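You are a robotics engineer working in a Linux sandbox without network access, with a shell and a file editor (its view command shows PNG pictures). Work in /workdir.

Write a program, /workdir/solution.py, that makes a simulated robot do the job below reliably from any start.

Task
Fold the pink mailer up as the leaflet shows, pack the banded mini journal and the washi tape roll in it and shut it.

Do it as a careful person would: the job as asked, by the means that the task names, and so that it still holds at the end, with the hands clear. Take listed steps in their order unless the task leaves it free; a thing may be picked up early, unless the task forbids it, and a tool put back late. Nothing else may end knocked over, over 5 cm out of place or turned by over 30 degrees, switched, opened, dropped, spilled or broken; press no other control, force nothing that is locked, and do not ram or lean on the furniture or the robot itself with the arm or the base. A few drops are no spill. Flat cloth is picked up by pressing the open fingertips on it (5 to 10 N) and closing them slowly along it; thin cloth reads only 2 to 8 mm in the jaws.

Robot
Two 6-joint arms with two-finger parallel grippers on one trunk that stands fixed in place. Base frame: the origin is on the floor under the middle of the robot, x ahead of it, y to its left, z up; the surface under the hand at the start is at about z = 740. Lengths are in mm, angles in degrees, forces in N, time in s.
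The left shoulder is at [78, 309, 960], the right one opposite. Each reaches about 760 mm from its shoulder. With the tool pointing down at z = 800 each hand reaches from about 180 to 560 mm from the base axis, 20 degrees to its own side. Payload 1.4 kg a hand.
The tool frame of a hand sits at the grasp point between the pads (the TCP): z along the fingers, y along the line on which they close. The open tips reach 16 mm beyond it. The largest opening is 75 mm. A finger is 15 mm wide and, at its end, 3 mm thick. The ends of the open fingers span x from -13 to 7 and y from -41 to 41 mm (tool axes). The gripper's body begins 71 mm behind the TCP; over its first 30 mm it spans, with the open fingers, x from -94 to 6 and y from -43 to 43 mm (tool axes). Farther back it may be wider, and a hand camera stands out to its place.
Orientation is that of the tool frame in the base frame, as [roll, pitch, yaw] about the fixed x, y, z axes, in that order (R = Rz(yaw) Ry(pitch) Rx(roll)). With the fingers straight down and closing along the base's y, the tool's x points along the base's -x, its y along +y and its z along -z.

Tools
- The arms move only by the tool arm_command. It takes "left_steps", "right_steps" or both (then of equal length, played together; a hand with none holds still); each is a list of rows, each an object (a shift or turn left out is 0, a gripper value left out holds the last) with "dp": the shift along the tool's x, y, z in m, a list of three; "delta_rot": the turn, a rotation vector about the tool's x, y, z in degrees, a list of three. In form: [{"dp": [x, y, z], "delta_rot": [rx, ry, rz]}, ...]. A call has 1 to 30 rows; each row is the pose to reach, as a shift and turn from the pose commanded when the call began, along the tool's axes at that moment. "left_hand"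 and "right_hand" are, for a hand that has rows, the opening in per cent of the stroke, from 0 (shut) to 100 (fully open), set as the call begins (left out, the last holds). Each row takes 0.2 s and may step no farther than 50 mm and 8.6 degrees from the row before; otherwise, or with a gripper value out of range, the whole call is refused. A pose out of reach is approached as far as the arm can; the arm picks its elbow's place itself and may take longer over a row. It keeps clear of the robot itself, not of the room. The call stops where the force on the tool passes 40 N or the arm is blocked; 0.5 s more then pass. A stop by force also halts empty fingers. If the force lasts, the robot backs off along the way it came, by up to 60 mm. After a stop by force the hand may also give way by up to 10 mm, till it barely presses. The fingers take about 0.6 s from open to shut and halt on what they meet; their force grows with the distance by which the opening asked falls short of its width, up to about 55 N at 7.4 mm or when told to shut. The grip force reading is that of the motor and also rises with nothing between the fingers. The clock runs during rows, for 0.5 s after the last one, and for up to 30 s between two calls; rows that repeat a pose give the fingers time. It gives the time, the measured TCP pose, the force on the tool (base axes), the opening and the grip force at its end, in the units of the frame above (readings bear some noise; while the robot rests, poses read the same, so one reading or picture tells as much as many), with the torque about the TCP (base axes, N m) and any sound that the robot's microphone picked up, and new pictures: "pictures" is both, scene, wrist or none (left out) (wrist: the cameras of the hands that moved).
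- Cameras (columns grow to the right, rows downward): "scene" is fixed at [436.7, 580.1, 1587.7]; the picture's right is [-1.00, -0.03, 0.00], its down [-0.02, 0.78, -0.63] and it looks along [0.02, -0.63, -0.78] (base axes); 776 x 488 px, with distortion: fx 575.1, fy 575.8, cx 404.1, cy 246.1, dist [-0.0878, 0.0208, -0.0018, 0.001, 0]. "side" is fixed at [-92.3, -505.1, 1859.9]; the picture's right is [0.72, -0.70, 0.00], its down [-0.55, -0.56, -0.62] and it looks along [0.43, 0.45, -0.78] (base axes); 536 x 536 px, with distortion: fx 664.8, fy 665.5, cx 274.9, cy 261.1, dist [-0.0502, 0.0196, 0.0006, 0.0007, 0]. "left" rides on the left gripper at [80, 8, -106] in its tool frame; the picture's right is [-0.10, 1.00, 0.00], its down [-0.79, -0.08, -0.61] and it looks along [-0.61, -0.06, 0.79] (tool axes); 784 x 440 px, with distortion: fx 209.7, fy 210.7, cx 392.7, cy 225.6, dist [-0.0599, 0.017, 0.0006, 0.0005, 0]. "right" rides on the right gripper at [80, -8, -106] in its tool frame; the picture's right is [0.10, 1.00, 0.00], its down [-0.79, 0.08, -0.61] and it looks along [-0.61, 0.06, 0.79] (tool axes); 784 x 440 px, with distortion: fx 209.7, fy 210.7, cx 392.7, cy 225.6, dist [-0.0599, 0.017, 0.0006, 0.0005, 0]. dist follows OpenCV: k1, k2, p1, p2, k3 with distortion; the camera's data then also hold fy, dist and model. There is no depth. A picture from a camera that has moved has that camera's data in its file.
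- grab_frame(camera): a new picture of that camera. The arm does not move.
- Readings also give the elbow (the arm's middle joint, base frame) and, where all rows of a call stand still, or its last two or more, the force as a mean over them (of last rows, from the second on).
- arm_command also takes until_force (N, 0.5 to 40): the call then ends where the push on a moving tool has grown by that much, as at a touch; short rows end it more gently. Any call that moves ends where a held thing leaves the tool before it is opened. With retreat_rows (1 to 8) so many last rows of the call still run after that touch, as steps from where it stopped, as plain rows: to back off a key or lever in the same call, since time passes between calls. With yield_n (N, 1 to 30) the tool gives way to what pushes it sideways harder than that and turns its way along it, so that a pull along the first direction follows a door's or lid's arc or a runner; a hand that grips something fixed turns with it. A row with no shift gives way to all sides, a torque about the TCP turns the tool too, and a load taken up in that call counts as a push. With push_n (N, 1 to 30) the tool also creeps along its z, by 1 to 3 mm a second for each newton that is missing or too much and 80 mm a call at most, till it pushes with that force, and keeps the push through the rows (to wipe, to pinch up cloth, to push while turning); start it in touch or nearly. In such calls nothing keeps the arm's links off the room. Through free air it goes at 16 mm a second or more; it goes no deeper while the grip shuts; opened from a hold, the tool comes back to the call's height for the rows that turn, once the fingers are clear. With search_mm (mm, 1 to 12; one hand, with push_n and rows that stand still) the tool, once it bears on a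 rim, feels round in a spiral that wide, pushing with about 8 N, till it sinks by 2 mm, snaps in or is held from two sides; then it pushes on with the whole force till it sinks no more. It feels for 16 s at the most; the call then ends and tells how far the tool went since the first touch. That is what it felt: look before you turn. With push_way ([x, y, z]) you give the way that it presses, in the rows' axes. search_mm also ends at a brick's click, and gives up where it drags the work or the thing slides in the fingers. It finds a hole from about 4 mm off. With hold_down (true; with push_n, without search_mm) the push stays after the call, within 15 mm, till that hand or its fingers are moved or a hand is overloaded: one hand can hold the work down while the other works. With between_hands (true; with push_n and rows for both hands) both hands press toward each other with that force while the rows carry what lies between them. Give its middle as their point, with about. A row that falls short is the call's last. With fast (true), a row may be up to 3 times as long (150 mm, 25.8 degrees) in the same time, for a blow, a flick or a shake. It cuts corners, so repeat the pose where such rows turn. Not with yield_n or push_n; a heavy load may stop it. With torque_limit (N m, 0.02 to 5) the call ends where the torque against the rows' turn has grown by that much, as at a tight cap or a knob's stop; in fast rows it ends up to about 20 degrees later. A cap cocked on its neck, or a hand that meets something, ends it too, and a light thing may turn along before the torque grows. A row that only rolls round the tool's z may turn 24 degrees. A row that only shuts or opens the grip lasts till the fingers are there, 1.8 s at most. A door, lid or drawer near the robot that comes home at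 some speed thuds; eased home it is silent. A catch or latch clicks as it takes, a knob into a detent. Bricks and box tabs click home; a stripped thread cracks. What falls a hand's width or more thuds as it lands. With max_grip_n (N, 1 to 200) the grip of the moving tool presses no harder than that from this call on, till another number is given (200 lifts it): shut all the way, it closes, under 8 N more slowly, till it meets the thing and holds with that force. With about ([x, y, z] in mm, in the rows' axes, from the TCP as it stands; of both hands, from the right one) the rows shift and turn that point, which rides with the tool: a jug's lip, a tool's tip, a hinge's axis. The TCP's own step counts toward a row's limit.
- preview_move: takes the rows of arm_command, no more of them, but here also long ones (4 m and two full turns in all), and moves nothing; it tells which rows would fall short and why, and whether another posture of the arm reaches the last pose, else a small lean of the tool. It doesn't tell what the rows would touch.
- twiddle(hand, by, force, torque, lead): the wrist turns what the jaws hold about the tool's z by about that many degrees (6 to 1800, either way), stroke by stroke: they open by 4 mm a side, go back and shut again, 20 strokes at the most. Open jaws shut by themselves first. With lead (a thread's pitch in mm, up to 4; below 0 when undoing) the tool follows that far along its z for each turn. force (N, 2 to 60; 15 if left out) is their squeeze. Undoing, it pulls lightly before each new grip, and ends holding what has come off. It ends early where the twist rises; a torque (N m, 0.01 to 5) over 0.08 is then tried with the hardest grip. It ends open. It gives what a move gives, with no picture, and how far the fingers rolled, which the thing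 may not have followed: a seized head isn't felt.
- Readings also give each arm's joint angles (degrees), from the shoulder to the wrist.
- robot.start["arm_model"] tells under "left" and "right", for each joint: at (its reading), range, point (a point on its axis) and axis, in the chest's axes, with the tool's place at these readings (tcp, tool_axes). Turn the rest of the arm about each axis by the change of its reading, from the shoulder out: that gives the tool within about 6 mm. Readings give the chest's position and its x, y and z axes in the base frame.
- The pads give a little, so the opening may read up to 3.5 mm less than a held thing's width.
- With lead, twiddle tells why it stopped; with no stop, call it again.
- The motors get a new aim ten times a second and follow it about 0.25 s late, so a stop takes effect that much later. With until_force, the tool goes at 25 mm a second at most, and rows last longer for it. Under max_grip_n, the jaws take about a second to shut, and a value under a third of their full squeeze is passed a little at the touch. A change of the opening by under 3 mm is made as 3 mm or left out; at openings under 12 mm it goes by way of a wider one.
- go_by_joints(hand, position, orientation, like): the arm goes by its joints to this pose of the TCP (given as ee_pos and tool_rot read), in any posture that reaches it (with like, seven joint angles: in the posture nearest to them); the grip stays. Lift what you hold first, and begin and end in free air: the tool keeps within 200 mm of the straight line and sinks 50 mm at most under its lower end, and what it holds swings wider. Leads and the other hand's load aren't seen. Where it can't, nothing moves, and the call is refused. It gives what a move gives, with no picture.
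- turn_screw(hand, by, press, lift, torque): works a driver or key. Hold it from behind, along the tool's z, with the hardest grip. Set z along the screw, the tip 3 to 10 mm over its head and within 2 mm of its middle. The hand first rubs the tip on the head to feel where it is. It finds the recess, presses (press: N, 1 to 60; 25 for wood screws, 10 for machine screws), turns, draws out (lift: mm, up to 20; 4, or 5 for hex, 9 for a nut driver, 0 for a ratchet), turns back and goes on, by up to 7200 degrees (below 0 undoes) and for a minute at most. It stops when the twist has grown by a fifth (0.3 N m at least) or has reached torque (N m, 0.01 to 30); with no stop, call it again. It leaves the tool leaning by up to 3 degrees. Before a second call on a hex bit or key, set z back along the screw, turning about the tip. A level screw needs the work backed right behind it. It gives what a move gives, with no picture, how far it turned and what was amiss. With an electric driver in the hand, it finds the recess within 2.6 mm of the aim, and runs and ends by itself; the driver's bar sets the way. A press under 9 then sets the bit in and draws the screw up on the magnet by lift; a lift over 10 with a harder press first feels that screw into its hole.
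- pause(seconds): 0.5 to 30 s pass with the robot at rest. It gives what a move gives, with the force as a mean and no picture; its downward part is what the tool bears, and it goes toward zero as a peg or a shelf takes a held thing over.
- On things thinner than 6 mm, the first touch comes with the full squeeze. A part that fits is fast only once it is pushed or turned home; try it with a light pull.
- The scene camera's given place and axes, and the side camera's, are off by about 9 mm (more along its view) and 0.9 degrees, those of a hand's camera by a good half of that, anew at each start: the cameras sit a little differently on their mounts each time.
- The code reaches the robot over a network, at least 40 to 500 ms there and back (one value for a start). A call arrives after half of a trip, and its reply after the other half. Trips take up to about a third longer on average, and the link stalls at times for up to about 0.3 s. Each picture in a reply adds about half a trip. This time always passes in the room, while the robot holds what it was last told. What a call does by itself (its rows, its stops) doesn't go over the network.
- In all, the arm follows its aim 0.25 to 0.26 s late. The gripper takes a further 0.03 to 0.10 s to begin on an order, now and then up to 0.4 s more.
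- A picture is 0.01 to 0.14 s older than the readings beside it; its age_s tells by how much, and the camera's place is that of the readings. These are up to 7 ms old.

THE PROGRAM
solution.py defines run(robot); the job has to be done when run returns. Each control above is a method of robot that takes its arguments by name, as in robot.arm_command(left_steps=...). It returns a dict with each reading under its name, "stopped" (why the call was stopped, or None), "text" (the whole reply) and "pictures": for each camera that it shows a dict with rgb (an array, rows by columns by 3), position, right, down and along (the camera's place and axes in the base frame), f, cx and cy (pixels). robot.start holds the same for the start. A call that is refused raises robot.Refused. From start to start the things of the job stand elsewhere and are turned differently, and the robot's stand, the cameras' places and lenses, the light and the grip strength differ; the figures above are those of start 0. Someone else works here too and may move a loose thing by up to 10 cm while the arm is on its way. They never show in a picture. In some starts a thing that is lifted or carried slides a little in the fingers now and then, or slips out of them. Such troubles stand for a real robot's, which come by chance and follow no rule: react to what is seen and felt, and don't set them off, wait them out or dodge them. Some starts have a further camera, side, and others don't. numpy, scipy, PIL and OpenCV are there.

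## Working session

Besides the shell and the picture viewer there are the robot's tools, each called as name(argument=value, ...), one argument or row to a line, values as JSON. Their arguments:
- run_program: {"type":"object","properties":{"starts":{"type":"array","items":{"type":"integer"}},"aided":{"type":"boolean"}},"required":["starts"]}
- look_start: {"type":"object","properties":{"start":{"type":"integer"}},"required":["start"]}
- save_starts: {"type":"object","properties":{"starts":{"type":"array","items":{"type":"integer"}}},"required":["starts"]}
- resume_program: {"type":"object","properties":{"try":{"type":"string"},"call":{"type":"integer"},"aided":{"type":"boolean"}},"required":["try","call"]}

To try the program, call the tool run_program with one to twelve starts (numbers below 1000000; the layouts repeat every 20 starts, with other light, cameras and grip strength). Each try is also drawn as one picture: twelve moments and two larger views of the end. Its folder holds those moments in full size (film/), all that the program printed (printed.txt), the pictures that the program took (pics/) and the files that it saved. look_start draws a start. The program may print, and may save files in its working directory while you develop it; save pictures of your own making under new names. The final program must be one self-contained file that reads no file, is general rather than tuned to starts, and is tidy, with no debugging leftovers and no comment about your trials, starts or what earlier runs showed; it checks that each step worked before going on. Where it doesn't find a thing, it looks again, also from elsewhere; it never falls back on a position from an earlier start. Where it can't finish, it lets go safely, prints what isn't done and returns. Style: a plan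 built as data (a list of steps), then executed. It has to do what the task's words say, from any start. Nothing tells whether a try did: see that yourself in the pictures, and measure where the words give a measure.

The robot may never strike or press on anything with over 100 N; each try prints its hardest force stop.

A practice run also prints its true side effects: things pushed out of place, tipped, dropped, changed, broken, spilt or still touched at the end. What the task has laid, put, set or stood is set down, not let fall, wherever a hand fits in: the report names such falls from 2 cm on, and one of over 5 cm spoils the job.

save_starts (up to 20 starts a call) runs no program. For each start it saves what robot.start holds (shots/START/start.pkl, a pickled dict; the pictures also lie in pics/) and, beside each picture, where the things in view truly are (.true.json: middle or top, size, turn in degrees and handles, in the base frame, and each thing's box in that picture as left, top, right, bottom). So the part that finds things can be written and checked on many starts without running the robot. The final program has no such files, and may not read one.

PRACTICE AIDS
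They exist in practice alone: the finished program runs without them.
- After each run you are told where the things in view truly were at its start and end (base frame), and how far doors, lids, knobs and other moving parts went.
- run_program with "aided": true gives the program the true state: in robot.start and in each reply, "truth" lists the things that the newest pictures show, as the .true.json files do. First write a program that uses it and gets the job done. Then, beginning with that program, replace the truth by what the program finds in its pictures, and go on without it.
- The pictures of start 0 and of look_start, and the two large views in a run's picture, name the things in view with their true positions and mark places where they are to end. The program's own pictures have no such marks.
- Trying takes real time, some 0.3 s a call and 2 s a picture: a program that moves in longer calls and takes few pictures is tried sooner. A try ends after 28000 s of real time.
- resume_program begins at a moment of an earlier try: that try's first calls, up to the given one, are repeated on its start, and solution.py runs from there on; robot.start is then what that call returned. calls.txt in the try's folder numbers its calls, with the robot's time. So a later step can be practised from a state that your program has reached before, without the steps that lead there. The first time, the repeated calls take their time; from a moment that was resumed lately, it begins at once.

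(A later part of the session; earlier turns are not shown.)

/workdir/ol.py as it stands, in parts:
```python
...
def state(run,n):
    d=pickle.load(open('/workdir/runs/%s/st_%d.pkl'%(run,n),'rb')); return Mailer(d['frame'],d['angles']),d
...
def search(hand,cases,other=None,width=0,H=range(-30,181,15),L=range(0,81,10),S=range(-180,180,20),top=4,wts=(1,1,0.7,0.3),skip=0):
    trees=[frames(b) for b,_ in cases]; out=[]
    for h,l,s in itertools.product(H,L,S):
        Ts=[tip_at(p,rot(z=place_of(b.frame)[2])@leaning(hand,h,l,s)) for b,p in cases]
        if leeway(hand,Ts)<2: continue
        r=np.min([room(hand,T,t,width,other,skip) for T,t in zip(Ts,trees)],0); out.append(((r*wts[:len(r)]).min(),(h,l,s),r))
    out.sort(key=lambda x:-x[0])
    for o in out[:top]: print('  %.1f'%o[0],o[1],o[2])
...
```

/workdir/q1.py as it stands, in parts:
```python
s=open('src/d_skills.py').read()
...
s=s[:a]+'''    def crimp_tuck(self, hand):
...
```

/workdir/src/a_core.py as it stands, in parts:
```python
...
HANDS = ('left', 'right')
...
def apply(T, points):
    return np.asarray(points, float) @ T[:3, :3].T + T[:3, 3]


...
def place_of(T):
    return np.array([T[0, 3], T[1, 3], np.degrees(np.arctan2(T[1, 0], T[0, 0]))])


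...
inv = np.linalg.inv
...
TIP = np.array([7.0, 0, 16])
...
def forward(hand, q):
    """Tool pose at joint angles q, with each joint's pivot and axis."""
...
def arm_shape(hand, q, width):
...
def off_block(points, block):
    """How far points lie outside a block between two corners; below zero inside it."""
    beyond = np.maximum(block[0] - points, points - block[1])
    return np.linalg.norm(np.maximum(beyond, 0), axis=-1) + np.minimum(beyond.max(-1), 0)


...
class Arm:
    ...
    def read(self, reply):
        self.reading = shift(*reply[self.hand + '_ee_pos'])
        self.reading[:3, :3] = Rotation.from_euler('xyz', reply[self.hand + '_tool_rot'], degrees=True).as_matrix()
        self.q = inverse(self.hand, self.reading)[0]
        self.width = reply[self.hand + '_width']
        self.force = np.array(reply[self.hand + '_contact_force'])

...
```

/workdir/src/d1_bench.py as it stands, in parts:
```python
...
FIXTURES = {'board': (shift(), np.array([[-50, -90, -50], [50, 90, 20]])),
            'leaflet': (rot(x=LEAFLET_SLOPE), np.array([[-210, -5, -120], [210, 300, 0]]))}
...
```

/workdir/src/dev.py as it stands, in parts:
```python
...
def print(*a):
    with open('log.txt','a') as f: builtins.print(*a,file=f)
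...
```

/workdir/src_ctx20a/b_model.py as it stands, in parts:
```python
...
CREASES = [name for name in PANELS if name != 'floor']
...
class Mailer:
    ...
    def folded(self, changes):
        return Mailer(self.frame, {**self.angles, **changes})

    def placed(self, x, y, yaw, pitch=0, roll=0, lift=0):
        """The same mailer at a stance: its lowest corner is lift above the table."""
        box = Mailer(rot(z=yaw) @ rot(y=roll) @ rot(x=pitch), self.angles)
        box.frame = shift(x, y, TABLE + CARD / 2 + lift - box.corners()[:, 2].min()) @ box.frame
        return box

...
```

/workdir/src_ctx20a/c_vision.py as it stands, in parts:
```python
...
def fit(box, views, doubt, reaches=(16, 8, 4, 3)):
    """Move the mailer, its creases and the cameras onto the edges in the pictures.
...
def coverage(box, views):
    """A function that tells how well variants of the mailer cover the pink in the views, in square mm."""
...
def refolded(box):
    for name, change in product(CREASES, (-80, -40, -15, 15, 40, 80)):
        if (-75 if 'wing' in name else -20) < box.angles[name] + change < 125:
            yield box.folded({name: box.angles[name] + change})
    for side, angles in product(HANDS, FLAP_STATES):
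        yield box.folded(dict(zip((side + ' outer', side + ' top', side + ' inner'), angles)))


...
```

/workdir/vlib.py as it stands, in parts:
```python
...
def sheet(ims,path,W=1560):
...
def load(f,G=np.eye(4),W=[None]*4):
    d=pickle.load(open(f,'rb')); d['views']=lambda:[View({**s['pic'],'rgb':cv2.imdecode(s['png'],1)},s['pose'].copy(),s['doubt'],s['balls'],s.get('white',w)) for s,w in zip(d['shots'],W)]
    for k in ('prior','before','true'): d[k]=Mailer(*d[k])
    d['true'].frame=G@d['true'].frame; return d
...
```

```bash
cd /workdir && ls runs/138_start58/pics | grep png | tr '\n' ' '; sed -n 1,25p vlib.py | cut -c1-200; cat x1.py | head -20 | cut -c1-220
```

```text
206_right.png 210_scene.png 211_side.png 212_left.png 213_right.png 215_scene.png 216_side.png 217_left.png 218_right.png 222_scene.png 224_scene.png 225_side.png 226_left.png 227_right.png 232_scene.png 233_side.png 235_scene.png 236_side.png 238_scene.png 239_side.png 241_scene.png 242_side.png 244_scene.png 245_side.png 247_scene.png 248_side.png 250_scene.png 251_side.png 253_scene.png 254_side.png 258_scene.png 259_side.png 260_left.png 261_right.png import pickle,json,glob,time,sys
for _f in ('a_core','b_model','c_vision','c2_eyes'): exec(open('/workdir/src/%s.py'%_f).read())
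np.set_printoptions(precision=2, suppress=True, linewidth=200)
def draw(view,box,scale=2,reach=4):
    im=cv2.resize(view.picture['rgb'][...,::-1].copy(),None,fx=scale,fy=scale,interpolation=cv2.INTER_CUBIC)
    i,P,uv,n,o=view.edges(box); off,cl=view.match(uv,n,o,reach)
    for p,a,b,c in zip(uv,o,off,cl):
        good=c>0.3 and abs(b)<1.5
        cv2.circle(im,tuple(np.round((p+.5)*scale-.5).astype(int).tolist()),2 if scale>1 else 1,((0,200,0) if a else (255,160,0)) if good else ((0,0,255) if a else (0,220,255)),-1)
    return im,uv
def crop(im,uv,scale=2,m=25):
    if not len(uv): return im[:50,:50]
    lo=np.maximum(uv.min(0)-m,0)*scale; hi=(uv.max(0)+m)*scale; return im[int(lo[1]):int(hi[1]),int(lo[0]):int(hi[0])]
def sheet(ims,path,W=1560):
    rows=[[]]
    for im in ims:
        if sum(i.shape[1] for i in rows[-1])+im.shape[1]>W and rows[-1]: rows.append([])
        rows[-1].append(im)
    out=[]
    for r in rows:
        H=max(i.shape[0] for i in r); x=np.hstack([np.pad(i,((0,H-i.shape[0]),(0,4),(0,0))) for i in r])[:,:W]; out.append(np.pad(x,((0,4),(0,W-x.shape[1]),(0,0))))
    cv2.imwrite(path,np.vstack(out))
def load(f,G=np.eye(4),W=[None]*4):
    d=pickle.load(open(f,'rb')); d['views']=lambda:[View({**s['pic'],'rgb':cv2.imdecode(s['png'],1)},s['pose'].copy(),s['doubt'],s['balls'],s.get('white',w)) for s,w in zip(d['shots'],W)]
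    for k in ('prior','before','true'): d[k]=Mailer(*d[k])
from vlib import *
ims=[]
for a in sys.argv[1:]:
    run,n,cams=a.split(':'); d=load(*[x for x in looks(run) if n in x[0][-9:]][0]); V=d['views']()
    b=d['true']; b,_=fit(b,V,np.r_[3,3,2,1,1,1,[3]*16],(8,4,3))
    for v in [V[int(c)] for c in cams]:
        k=1 if v.picture['f']>300 else .6
        im,uv=draw(v,b,2); vt=cv2.resize(np.uint8(v.votes*127+128),(im.shape[1],im.shape[0]))[...,None].repeat(3,2); ims+=[cv2.resize(crop(x,uv),None,fx=q,fy=q,interpolation=cv2.INTER_AREA) for x,q in ((im,k*.8),(vt,k*.4
sheet(ims,'v/m.png')
```

```bash
cd /workdir && cat > t9.py <<'E'
exec(open('vlib.py').read())
import json
ims=[]
for n in ('227_right','232_scene','233_side','238_scene','239_side','241_scene','242_side'):
    im=cv2.imread('runs/138_start58/pics/%s.png'%n); j=json.load(open('runs/138_start58/pics/%s.json'%n))
    if 'right' in n: ims.append(im[60:,150:640]); continue
    p=np.array([440,90,770.])-j['position']; f=j.get('f',j.get('fx')); u=int(j['cx']+f*p@j['right']/(p@j['along'])); v=int(j['cy']+f*p@j['down']/(p@j['along']))
    ims.append(cv2.resize(im[max(0,v-60):v+60,u-60:u+60],None,fx=2.9,fy=2.9,interpolation=cv2.INTER_CUBIC))
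sheet(ims,'v/m.png')
E
python3 t9.py
```

```text
(no output)
```

View /workdir/v/m.png

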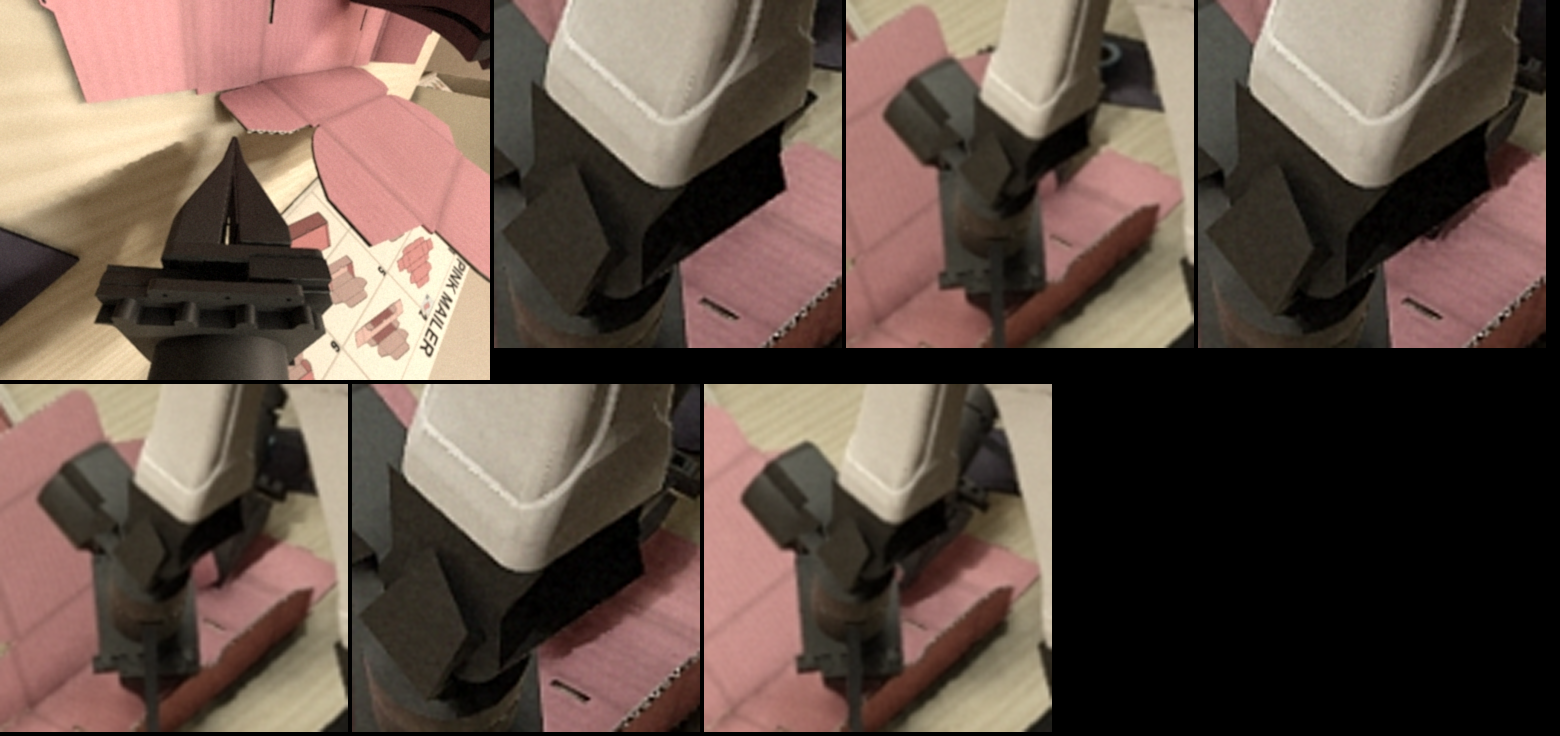

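```bash
cd /workdir && cat > t9.py <<'E'
exec(open('ol.py').read())
import re
for s in (58,56):
    run='139_start%d'%s; L=open('runs/%s/log.txt'%run).read(); n0=int(re.search(r'(\d+) ear 0 ',L).group(1)); m=int(re.search(r'MARK (\d+) front',L).group(1))
    tr=[t for t in pickle.load(open('runs/%s/trace.pkl'%run,'rb')) if t[0]=='right' and n0-12<t[1]<=n0+7]
    b,d=state(run,m); F=d['more']['fixtures']
    for _,n,cmd,q,push,miss,lag,st in tr:
        balls=arm_shape('right',q,0); print(n,'miss %.0f'%miss,'lag',lag,'cmd-q',cmd[-1]-q,'leaf %.0f'%(off_block(apply(inv(F['leaflet']@FIXTURES['leaflet'][0]),balls[:,:3]),FIXTURES['leaflet'][1])-balls[:,3]).min())
E
python3 t9.py
```

```text
187 miss 2 lag [-0.2  0.2 -0.3  0.1  0.1  0.1] cmd-q [-0.1  0.9 -1.   0.5 -0.2 -0.2] leaf 113
192 miss 2 lag [-0.2  0.7 -0.9  0.4 -0.2 -0.1] cmd-q [ 0.   0.4 -0.1 -0.2  0.   0.1] leaf 98
193 miss 18 lag [-0.   0.4 -0.3 -0.1 -0.   0. ] cmd-q [ 1.1  1.2  0.1  3.5 -0.9 -0.2] leaf 110
194 miss 12 lag [ 0.4  0.9 -0.1  1.2  0.1 -0.1] cmd-q [ 1.7 -0.4  1.1  2.  -1.7  0.4] leaf 121
195 miss 19 lag [ 0.9  0.2  0.5  1.1 -0.1  0.1] cmd-q [ 0.4 -0.2 -1.1  1.6 -1.2  0.1] leaf 156
196 miss 16 lag [ 0.2  0.  -0.5  1.2  0.1 -0.1] cmd-q [ 0.3 -0.8 -0.7 -1.1 -0.3  0.6] leaf 171
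197 miss 8 lag [-0.1 -0.4 -0.5  0.   0.7  0.2] cmd-q [-0.  -0.8 -0.9 -1.5  0.3  0.1] leaf 188
198 miss 5 lag [-0.3 -0.5 -0.6 -0.3  1.1 -0. ] cmd-q [ 0.2 -0.9 -0.6 -2.   0.   0.7] leaf 199
199 miss 24 lag [-0.2 -0.7 -0.4 -0.5  0.7  0.2] cmd-q [-0.1  0.6 -0.4 -0.1  0.2  0.2] leaf 202
200 miss 18 lag [-0.1  0.1 -0.2  0.5  0.3  0.1] cmd-q [-0.   0.7  0.2  0.5  0.4  0. ] leaf 199
210 miss 3 lag [-0.1  0.3 -0.4  0.3  0.2  0.4] cmd-q [-0.4  0.4  0.3 -0.3 -0.4 -0.3] leaf 150
215 miss 4 lag [-0.3  0.4  0.2 -0.2 -0.3 -0.1] cmd-q [ 0.1  0.7 -0.9  0.1 -0.3 -0.2] leaf 141
216 miss 2 lag [-0.   0.7 -0.7  0.1 -0.3 -0.1] cmd-q [ 0.1  0.4 -0.3  0.3 -0.3 -0. ] leaf 140
217 miss 2 lag [ 0.1  0.5 -0.4  0.2 -0.3 -0. ] cmd-q [ 0.1  0.3 -0.5  0.6 -0.3 -0.1] leaf 141
218 miss 1 lag [ 0.1  0.3 -0.5  0.5 -0.3 -0.1] cmd-q [ 0.2  0.1  0.3 -0.3 -0.3  0.1] leaf 142
219 miss 9 lag [ 0.1  0.3 -0.5  0.5 -0.3 -0.1] cmd-q [ 0.5 -0.3 -0.4  0.5 -0.8  0.1] leaf 165
220 miss 5 lag [ 0.1 -0.  -0.5 -0.2  0.2 -0.1] cmd-q [ 0.4 -0.9  0.4 -0.2 -1.4  0.2] leaf 173
221 miss 3 lag [-0.  -0.5  0.  -0.7  0.1 -0. ] cmd-q [ 0.6 -0.7  0.2 -0.2 -1.7  0.5] leaf 191
222 miss 2 lag [ 0.  -0.6  0.1 -0.5 -0.1  0.1] cmd-q [ 0.8 -1.1  0.5 -1.1 -1.2  0.8] leaf 211
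223 miss 4 lag [ 0.2 -0.8  0.4 -0.6  0.   0.3] cmd-q [ 0.4 -0.5 -0.3 -0.8 -1.   0.2] leaf 237
224 miss 2 lag [ 0.1 -0.5  0.1 -0.1 -0.   0.1] cmd-q [ 0.3 -0.7  0.  -1.2 -0.1  0.4] leaf 251
225 miss 10 lag [ 0.1 -0.6  0.3 -0.   0.2  0.1] cmd-q [ 0.2  0.3 -0.2 -0.6  0.7  0.5] leaf 256
226 miss 3 lag [ 0.2 -0.   0.2  0.4  0.3  0.2] cmd-q [ 0.1  0.4 -0.9 -0.1  0.3  0.6] leaf 255
```

```bash
cd /workdir && cat > f2.py <<'E'
exec(open('ol.py').read())
runs=['139_start58','139_start56','139_start60']
rec=[]
for run in runs:
    tr=pickle.load(open('runs/%s/trace.pkl'%run,'rb'))
    for hand in HANDS:
        rows=[t for t in tr if t[0]==hand]; p=np.zeros(6); last=rows[0][2][0]
        for k,(_,n,cmd,q,push,miss,lag,st) in enumerate(rows):
            for c in cmd: p=np.clip(p+(c-last)/0.35,-1,1); last=c
            if push.any() or st or miss>15 or np.abs(cmd[-1]-q).max()>2: continue
            move=np.abs(cmd[-1]-rows[k-1][2][-1]).max()
            rec.append((hand,q,cmd[-1]-q,p.copy(),miss,move,len(cmd),np.abs(cmd[-1]-cmd[-2]).max() if len(cmd)>1 else 0))
def tip(hand,q,e): return np.linalg.norm(apply(forward(hand,q+e)[0],TIP)-apply(forward(hand,q)[0],TIP))
for tag,sel in (('long fast',lambda r:r[5]>4 and r[7]>3),('long slow',lambda r:r[5]>4 and r[7]<=3),('short',lambda r:r[5]<=4)):
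    R=[r for r in rec if sel(r)]; E=np.array([r[2] for r in R]); P=np.array([r[3] for r in R]); f=(E*P).sum(0)/(P*P).sum(0)
    pr=lambda x:'%.1f/%.1f'%(np.sqrt(np.mean(np.square(x))),np.percentile(x,95))
    print(tag,len(R),'f',(f*100).round(),'mean',(E.mean(0)*100).round(),'actual',pr([r[4] for r in R]),'zero',pr([tip(r[0],r[1],r[2]) for r in R]),'ff',pr([tip(r[0],r[1],r[2]-f*r[3]) for r in R]))
E
python3 f2.py; for k in w22 shut; do grep -h "[0-9] $k .*err" runs/13[67]_start*/log.txt | grep -v "lid=[89]" | sed -E 's/.*err \[(.*)\] F.*/\1/' | awk '{printf "(%.0f %.0f) ",$1,$3}' | cut -c1-600; echo; done
```

```text
long fast 58 f [14. 28. 19. 22. 29. 17.] mean [  0.   6.   2. -15.  -9.  -8.] actual 3.7/6.3 zero 3.0/4.7 ff 2.4/4.3
long slow 107 f [15. 37. 17. 27. 23. 17.] mean [-1.  8. -1. -6. -2.  1.] actual 3.8/5.8 zero 3.3/5.2 ff 2.3/4.0
short 91 f [14. 31. 18. 26. 32. 16.] mean [ 2.  7. -3. -3.  5. -1.] actual 1.9/3.4 zero 2.7/4.3 ff 2.1/4.1
(-4 2) (6 -2) (-4 3) (6 -0) (-6 2) (6 -1) (-5 -2) (6 -0) (-4 1) (4 -3) (-27 9) (-4 2) (9 1) (9 -0) (10 -2) (9 -0) (-5 2) (4 -2) (-8 1) (5 2) (-4 0) (5 1) (-3 0) (8 -0) (-4 2) (-3 -5) (4 -1) (-4 2) (5 1) (-7 4) (-2 -5) (4 1) (-2 -11) (5 1) (-6 -1) (5 -0) (-4 -0) (-3 -3) (-3 -5) (-3 -3) (-2 2) (5 1) (-5 1) (7 -0) 

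(0 -0) (1 -2) (1 -2) (1 -4) (1 -2) (1 -3) (0 -1) (-2 -2) (-1 -3) (2 -3) (2 -3) (-1 -2) (-2 -2) (-0 -2) (2 1) (-0 -4) (-22 5) (-24 -1) (1 1) (0 -0) (-33 36) (-18 -4) (-0 -2) (2 0) (3 1) (5 -1) (5 -0) (3 -3) (4 -3) (4 -0) (4 0) (-2 -0) (-1 -2) (0 -3) (-5 0) (-3 -3) (0 -1) (-0 -1) (0 -1) (1 -1) (-0 -2) (2 -1) (2 -2) (-0 2) (0 -3) (2 -7) (2 -7) (-0 -3) (0 1) (0 1) (-3 5) (-3 4) (1 -7) (2 -8) (-0 1) (5 -14) (5 -14) (0 0) (-2 -3) (1 -1) (1 -2) (1 -3) (-14 41) (-17 41) (1 -5) (1 -5) (-18 40) (-22 39) (0 -6) (-0 -7) (-2 40) (-4 40) (1 -4) (-0 -4) (-19 43) (-34 36) (3 1) (1 0) (0 -1) (-0 -6) (2 0) 
```

```bash
cd /workdir && cat > t9.py <<'E'
exec(open('vlib.py').read())
import json,glob,re
ims=[]; fs=sorted(glob.glob('runs/137_start56/pics/*_scene.png'))
prev=None
for f in fs:
    im=cv2.imread(f); j=json.load(open(f[:-3]+'json'))
    p=np.array([375,-45,755.])-j['position']; F=j.get('f',j.get('fx')); u=int(j['cx']+F*p@j['right']/(p@j['along'])); v=int(j['cy']+F*p@j['down']/(p@j['along']))
    c=cv2.resize(im[max(0,v-35):v+35,u-42:u+42],None,fx=1.5,fy=1.5); cv2.putText(c,f.split('/')[-1][:3],(2,12),0,0.45,(0,255,255)); ims.append(c)
print(len(ims)); sheet(ims[10:58],'v/m.png')
E
python3 t9.py; grep MARK runs/137_start56/log.txt | cut -c1-50 | head -18 | tr '\n' ';' | tr -s ' '
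```

```text
87
MARK 70 survey t=93 [428 205 -94 0 0 -1] ;MARK 144 scoop1 t=198 [ 376 233 -107 0 0 ;MARK 172 back t=255 [361 218 -97 35 0 0] back;MARK 193 front t=302 [380 217 -89 0 0 0] fro;MARK 226 rbe t=354 [382 216 -89 0 0 0] front;MARK 248 rfe t=392 [382 216 -89 0 0 0] front;MARK 285 scoop2 t=449 [382 215 -89 0 0 0] fr;MARK 300 stand t=475 [382 215 -89 0 0 0] fro;MARK 363 TROUBLE roll t=570 [377 197 -88 -1 0 ;MARK 384 regrouped t=588 [390 191 -87 0 0 -2];MARK 430 lean t=641 [404 94 -88 0 0 -1] fron;MARK 450 lbe t=677 [403 94 -88 0 0 -1] front;MARK 470 lfe t=714 [404 94 -88 0 0 -1] front;MARK 485 lift t=730 [403 94 -88 0 0 -1] fron;MARK 499 stand2 t=754 [403 95 -88 0 0 -1] fr;MARK 538 roll2 t=796 [403 96 -88 0 0 -1] fro;MARK 556 TROUBLE pack1 t=816 [403 96 -88 0 0 ;MARK 569 regrouped t=827 [401 98 -88 0 0 -2];
```

View /workdir/v/m.png

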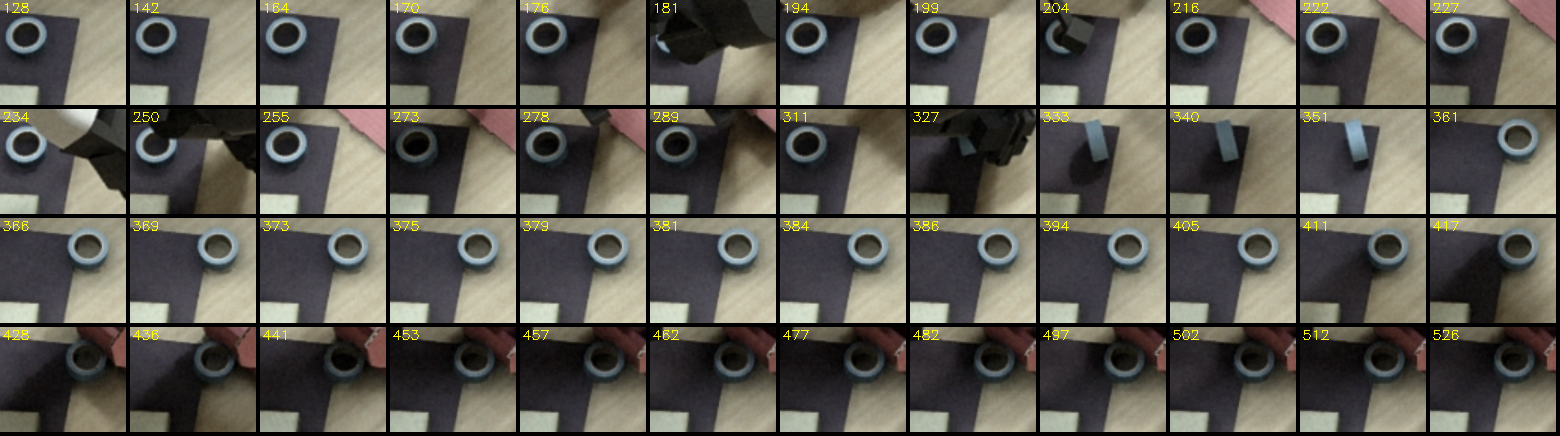

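```bash
cd /workdir && sed -n 25,40p vlib.py | cut -c1-220; cat > g2.py <<'E'
from vlib import *
def gain(run,n):
    d=load('runs/%s/look_%04d.pkl'%(run,n)); V=d['views'](); b=d['true']; b=fit(b.placed(*place_of(b.frame)),V,np.r_[3,3,2,.7,.7,1,[3]*16],(8,4,3))[0]
    cov=coverage(b,V); c0=cov(b); r=sorted([(cov(o)-c0,[(k,round(o.angles[k])) for k in CREASES if o.angles[k]!=b.angles[k]]) for o in refolded(b)],key=lambda x:-x[0])
    per=[[round(coverage(b,[v])(o)-coverage(b,[v])(b)) for v in V] for o in [b.folded(dict(r[0][1]))]]
    print(run,n,len(V),[(round(g),k) for g,k in r[:2]],per)
for a in (('137_start52',504),('137_start55',237),('137_start53',314),('137_start69',581)): gain(*a)
E
python3 g2.py
```

```text
    for k in ('prior','before','true'): d[k]=Mailer(*d[k])
    d['true'].frame=G@d['true'].frame; return d
def short(n): return ''.join(w[0] for w in n.split()) if ' ' in n else n
def looks(run):
    fs=sorted(glob.glob('/workdir/runs/%s/look_*.pkl'%run)); G=np.eye(4)
    if run.startswith('116') or run.startswith('115'):
        d=load(fs[0]); G=d['prior'].frame@inv(on_table(*place_of(d['true'].frame)))
    W=np.median([[v.white for v in load(f)['views']()] for f in fs[:3]],0)
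    return [(f,G,W) for f in fs]
def err(d,box):
    e={k:np.linalg.norm(d['true'].corners_of(k)-box.corners_of(k),axis=1).max() for k in d['known']+['floor']}; k=max(e,key=e.get); return e[k],k
def adiff(d,box,least=4): return ' '.join('%s=%.0f(%.0f)'%(short(n),d['true'].angles[n],box.angles[n]) for n in d['known'] if abs(d['true'].angles[n]-box.angles[n])>least)
137_start52 504 4 [(13, [('right outer', 90), ('right top', 93), ('right inner', 86)]), (4, [('left outer', 90), ('left top', 93), ('left inner', 86)])] [[0, 0, 2, 11]]
137_start55 237 4 [(355, [('left outer', 0), ('left top', 50), ('left inner', 10)]), (342, [('front', 118)])] [[40, 268, 47, 0]]
137_start53 314 4 [(433, [('left outer', 0), ('left top', 50), ('left inner', 10)]), (70, [('front', 118)])] [[136, 271, 138, -112]]
137_start69 581 4 [(377, [('right top', 13)]), (156, [('right top', 53)])] [[77, 163, 137, 0]]
```

```bash
cd /workdir; ls; wc -l src/*.py; cat fin.sh; cat go.sh
```

```text
D2.pkl
a2.py
a2b.py
a3.py
box.py
c1.py
c2.py
c3.py
c4.py
c5.py
cal0.pkl
cal13.pkl
common.py
dry.py
e.py
e1.py
e10.py
e11.py
e12.py
e13.py
e14.py
e15.py
e16.py
e17.py
e18.py
e19.py
e2.py
e20.py
e21.py
e22.py
e23.py
e24.py
e25.py
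e26.py
e27.py
e28.py
e29.py
e3.py
e30.py
e31.py
e32.py
e33.py
e34.py
e35.py
e36.py
e37.py
e4.py
e5.py
e6.py
e7.py
e8.py
e9.py
err0.pkl
err13.pkl
explib.py
f1.py
f2.py
feas.py
feas2.py
fin.sh
g1.py
g2.py
geo.py
go.sh
guardS.pkl
kin.py
l1.py
l10.py
l2.py
l3.py
l4.py
l5.py
l6.py
l7.py
l8.py
l9.py
lay.py
layouts.pkl
lg.sh
lib0.py
log.txt
mk.sh
mont.py
o1.py
o10.py
o11.py
o2.py
o3.py
o4.py
o5.py
o6.py
o7.py
o8.py
o9.py
ol.py
opt.py
p1.py
p2.py
p3.py
p4.py
pics
plan.py
prof.py
q1.py
q2.py
r.py
rect.py
runs
s1.py
s10.py
s11.py
s12.py
s13.py
s14.py
s15.py
s16.py
s17.py
s18.py
s19.py
s2.py
s20.py
s21.py
s22.py
s3.py
s4.py
s5.py
s6.py
s7.py
s8.py
s9.py
scan.py
scoopkeys.pkl
shots
solution.py
src
src_ctx12
src_ctx13a
src_ctx14a
src_ctx15a
src_ctx16a
src_ctx17a
src_ctx18a
src_ctx19a
src_ctx20a
src_ctx7
src_ctx9
start0
t1.py
t2.py
t3.py
t4.py
t9.py
v
v1.py
vis0.py
vlib.py
w1.py
w2.py
w3.py
w4.py
w5.py
w6.py
x1.py
x10.py
x2.py
x3.py
x4.py
x5.py
x6.py
x7.py
x8.py
x9.py
xl.py
y1.py
y2.py
y3.py
z1.py
z10.py
z11.py
z12.py
z13.py
z14.py
z15.py
z2.py
z3.py
z4.py
z5.py
z6.py
z7.py
z8.py
z9.py
   414 src/a_core.py
   128 src/b_model.py
    95 src/c2_eyes.py
    76 src/c3_push.py
   424 src/c_vision.py
   169 src/d1_bench.py
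   861 src/d_skills.py
   108 src/dev.py
    94 src/e_plan.py
     6 src/head.py
    19 src/old_nick.py
    44 src/old_pry.py
    41 src/old_shut.py
   212 src/old_skills4.py
  2691 total
#!/bin/sh
# builds the final solution.py
cd /workdir; cat src/head.py src/a_core.py src/b_model.py src/c_vision.py src/c2_eyes.py src/c3_push.py src/d1_bench.py src/d_skills.py src/e_plan.py | grep -v '#dev *$' > solution.py; python3 -c "import solution"; grep -n 'peek\|mark(\|#dev\|print(' solution.py; wc -l solution.py
#!/bin/sh
# go.sh TRY CALL first last [PEEK steps] [extra python]
cd /workdir
if [ "$1" = "-" ]; then st=None; else st="('$1',$2)"; fi
printf "PEEK='$5'\n$6\ndef run(robot): play(robot,$st,'$3','$4')\n" > e.py; ./mk.sh e.py
```

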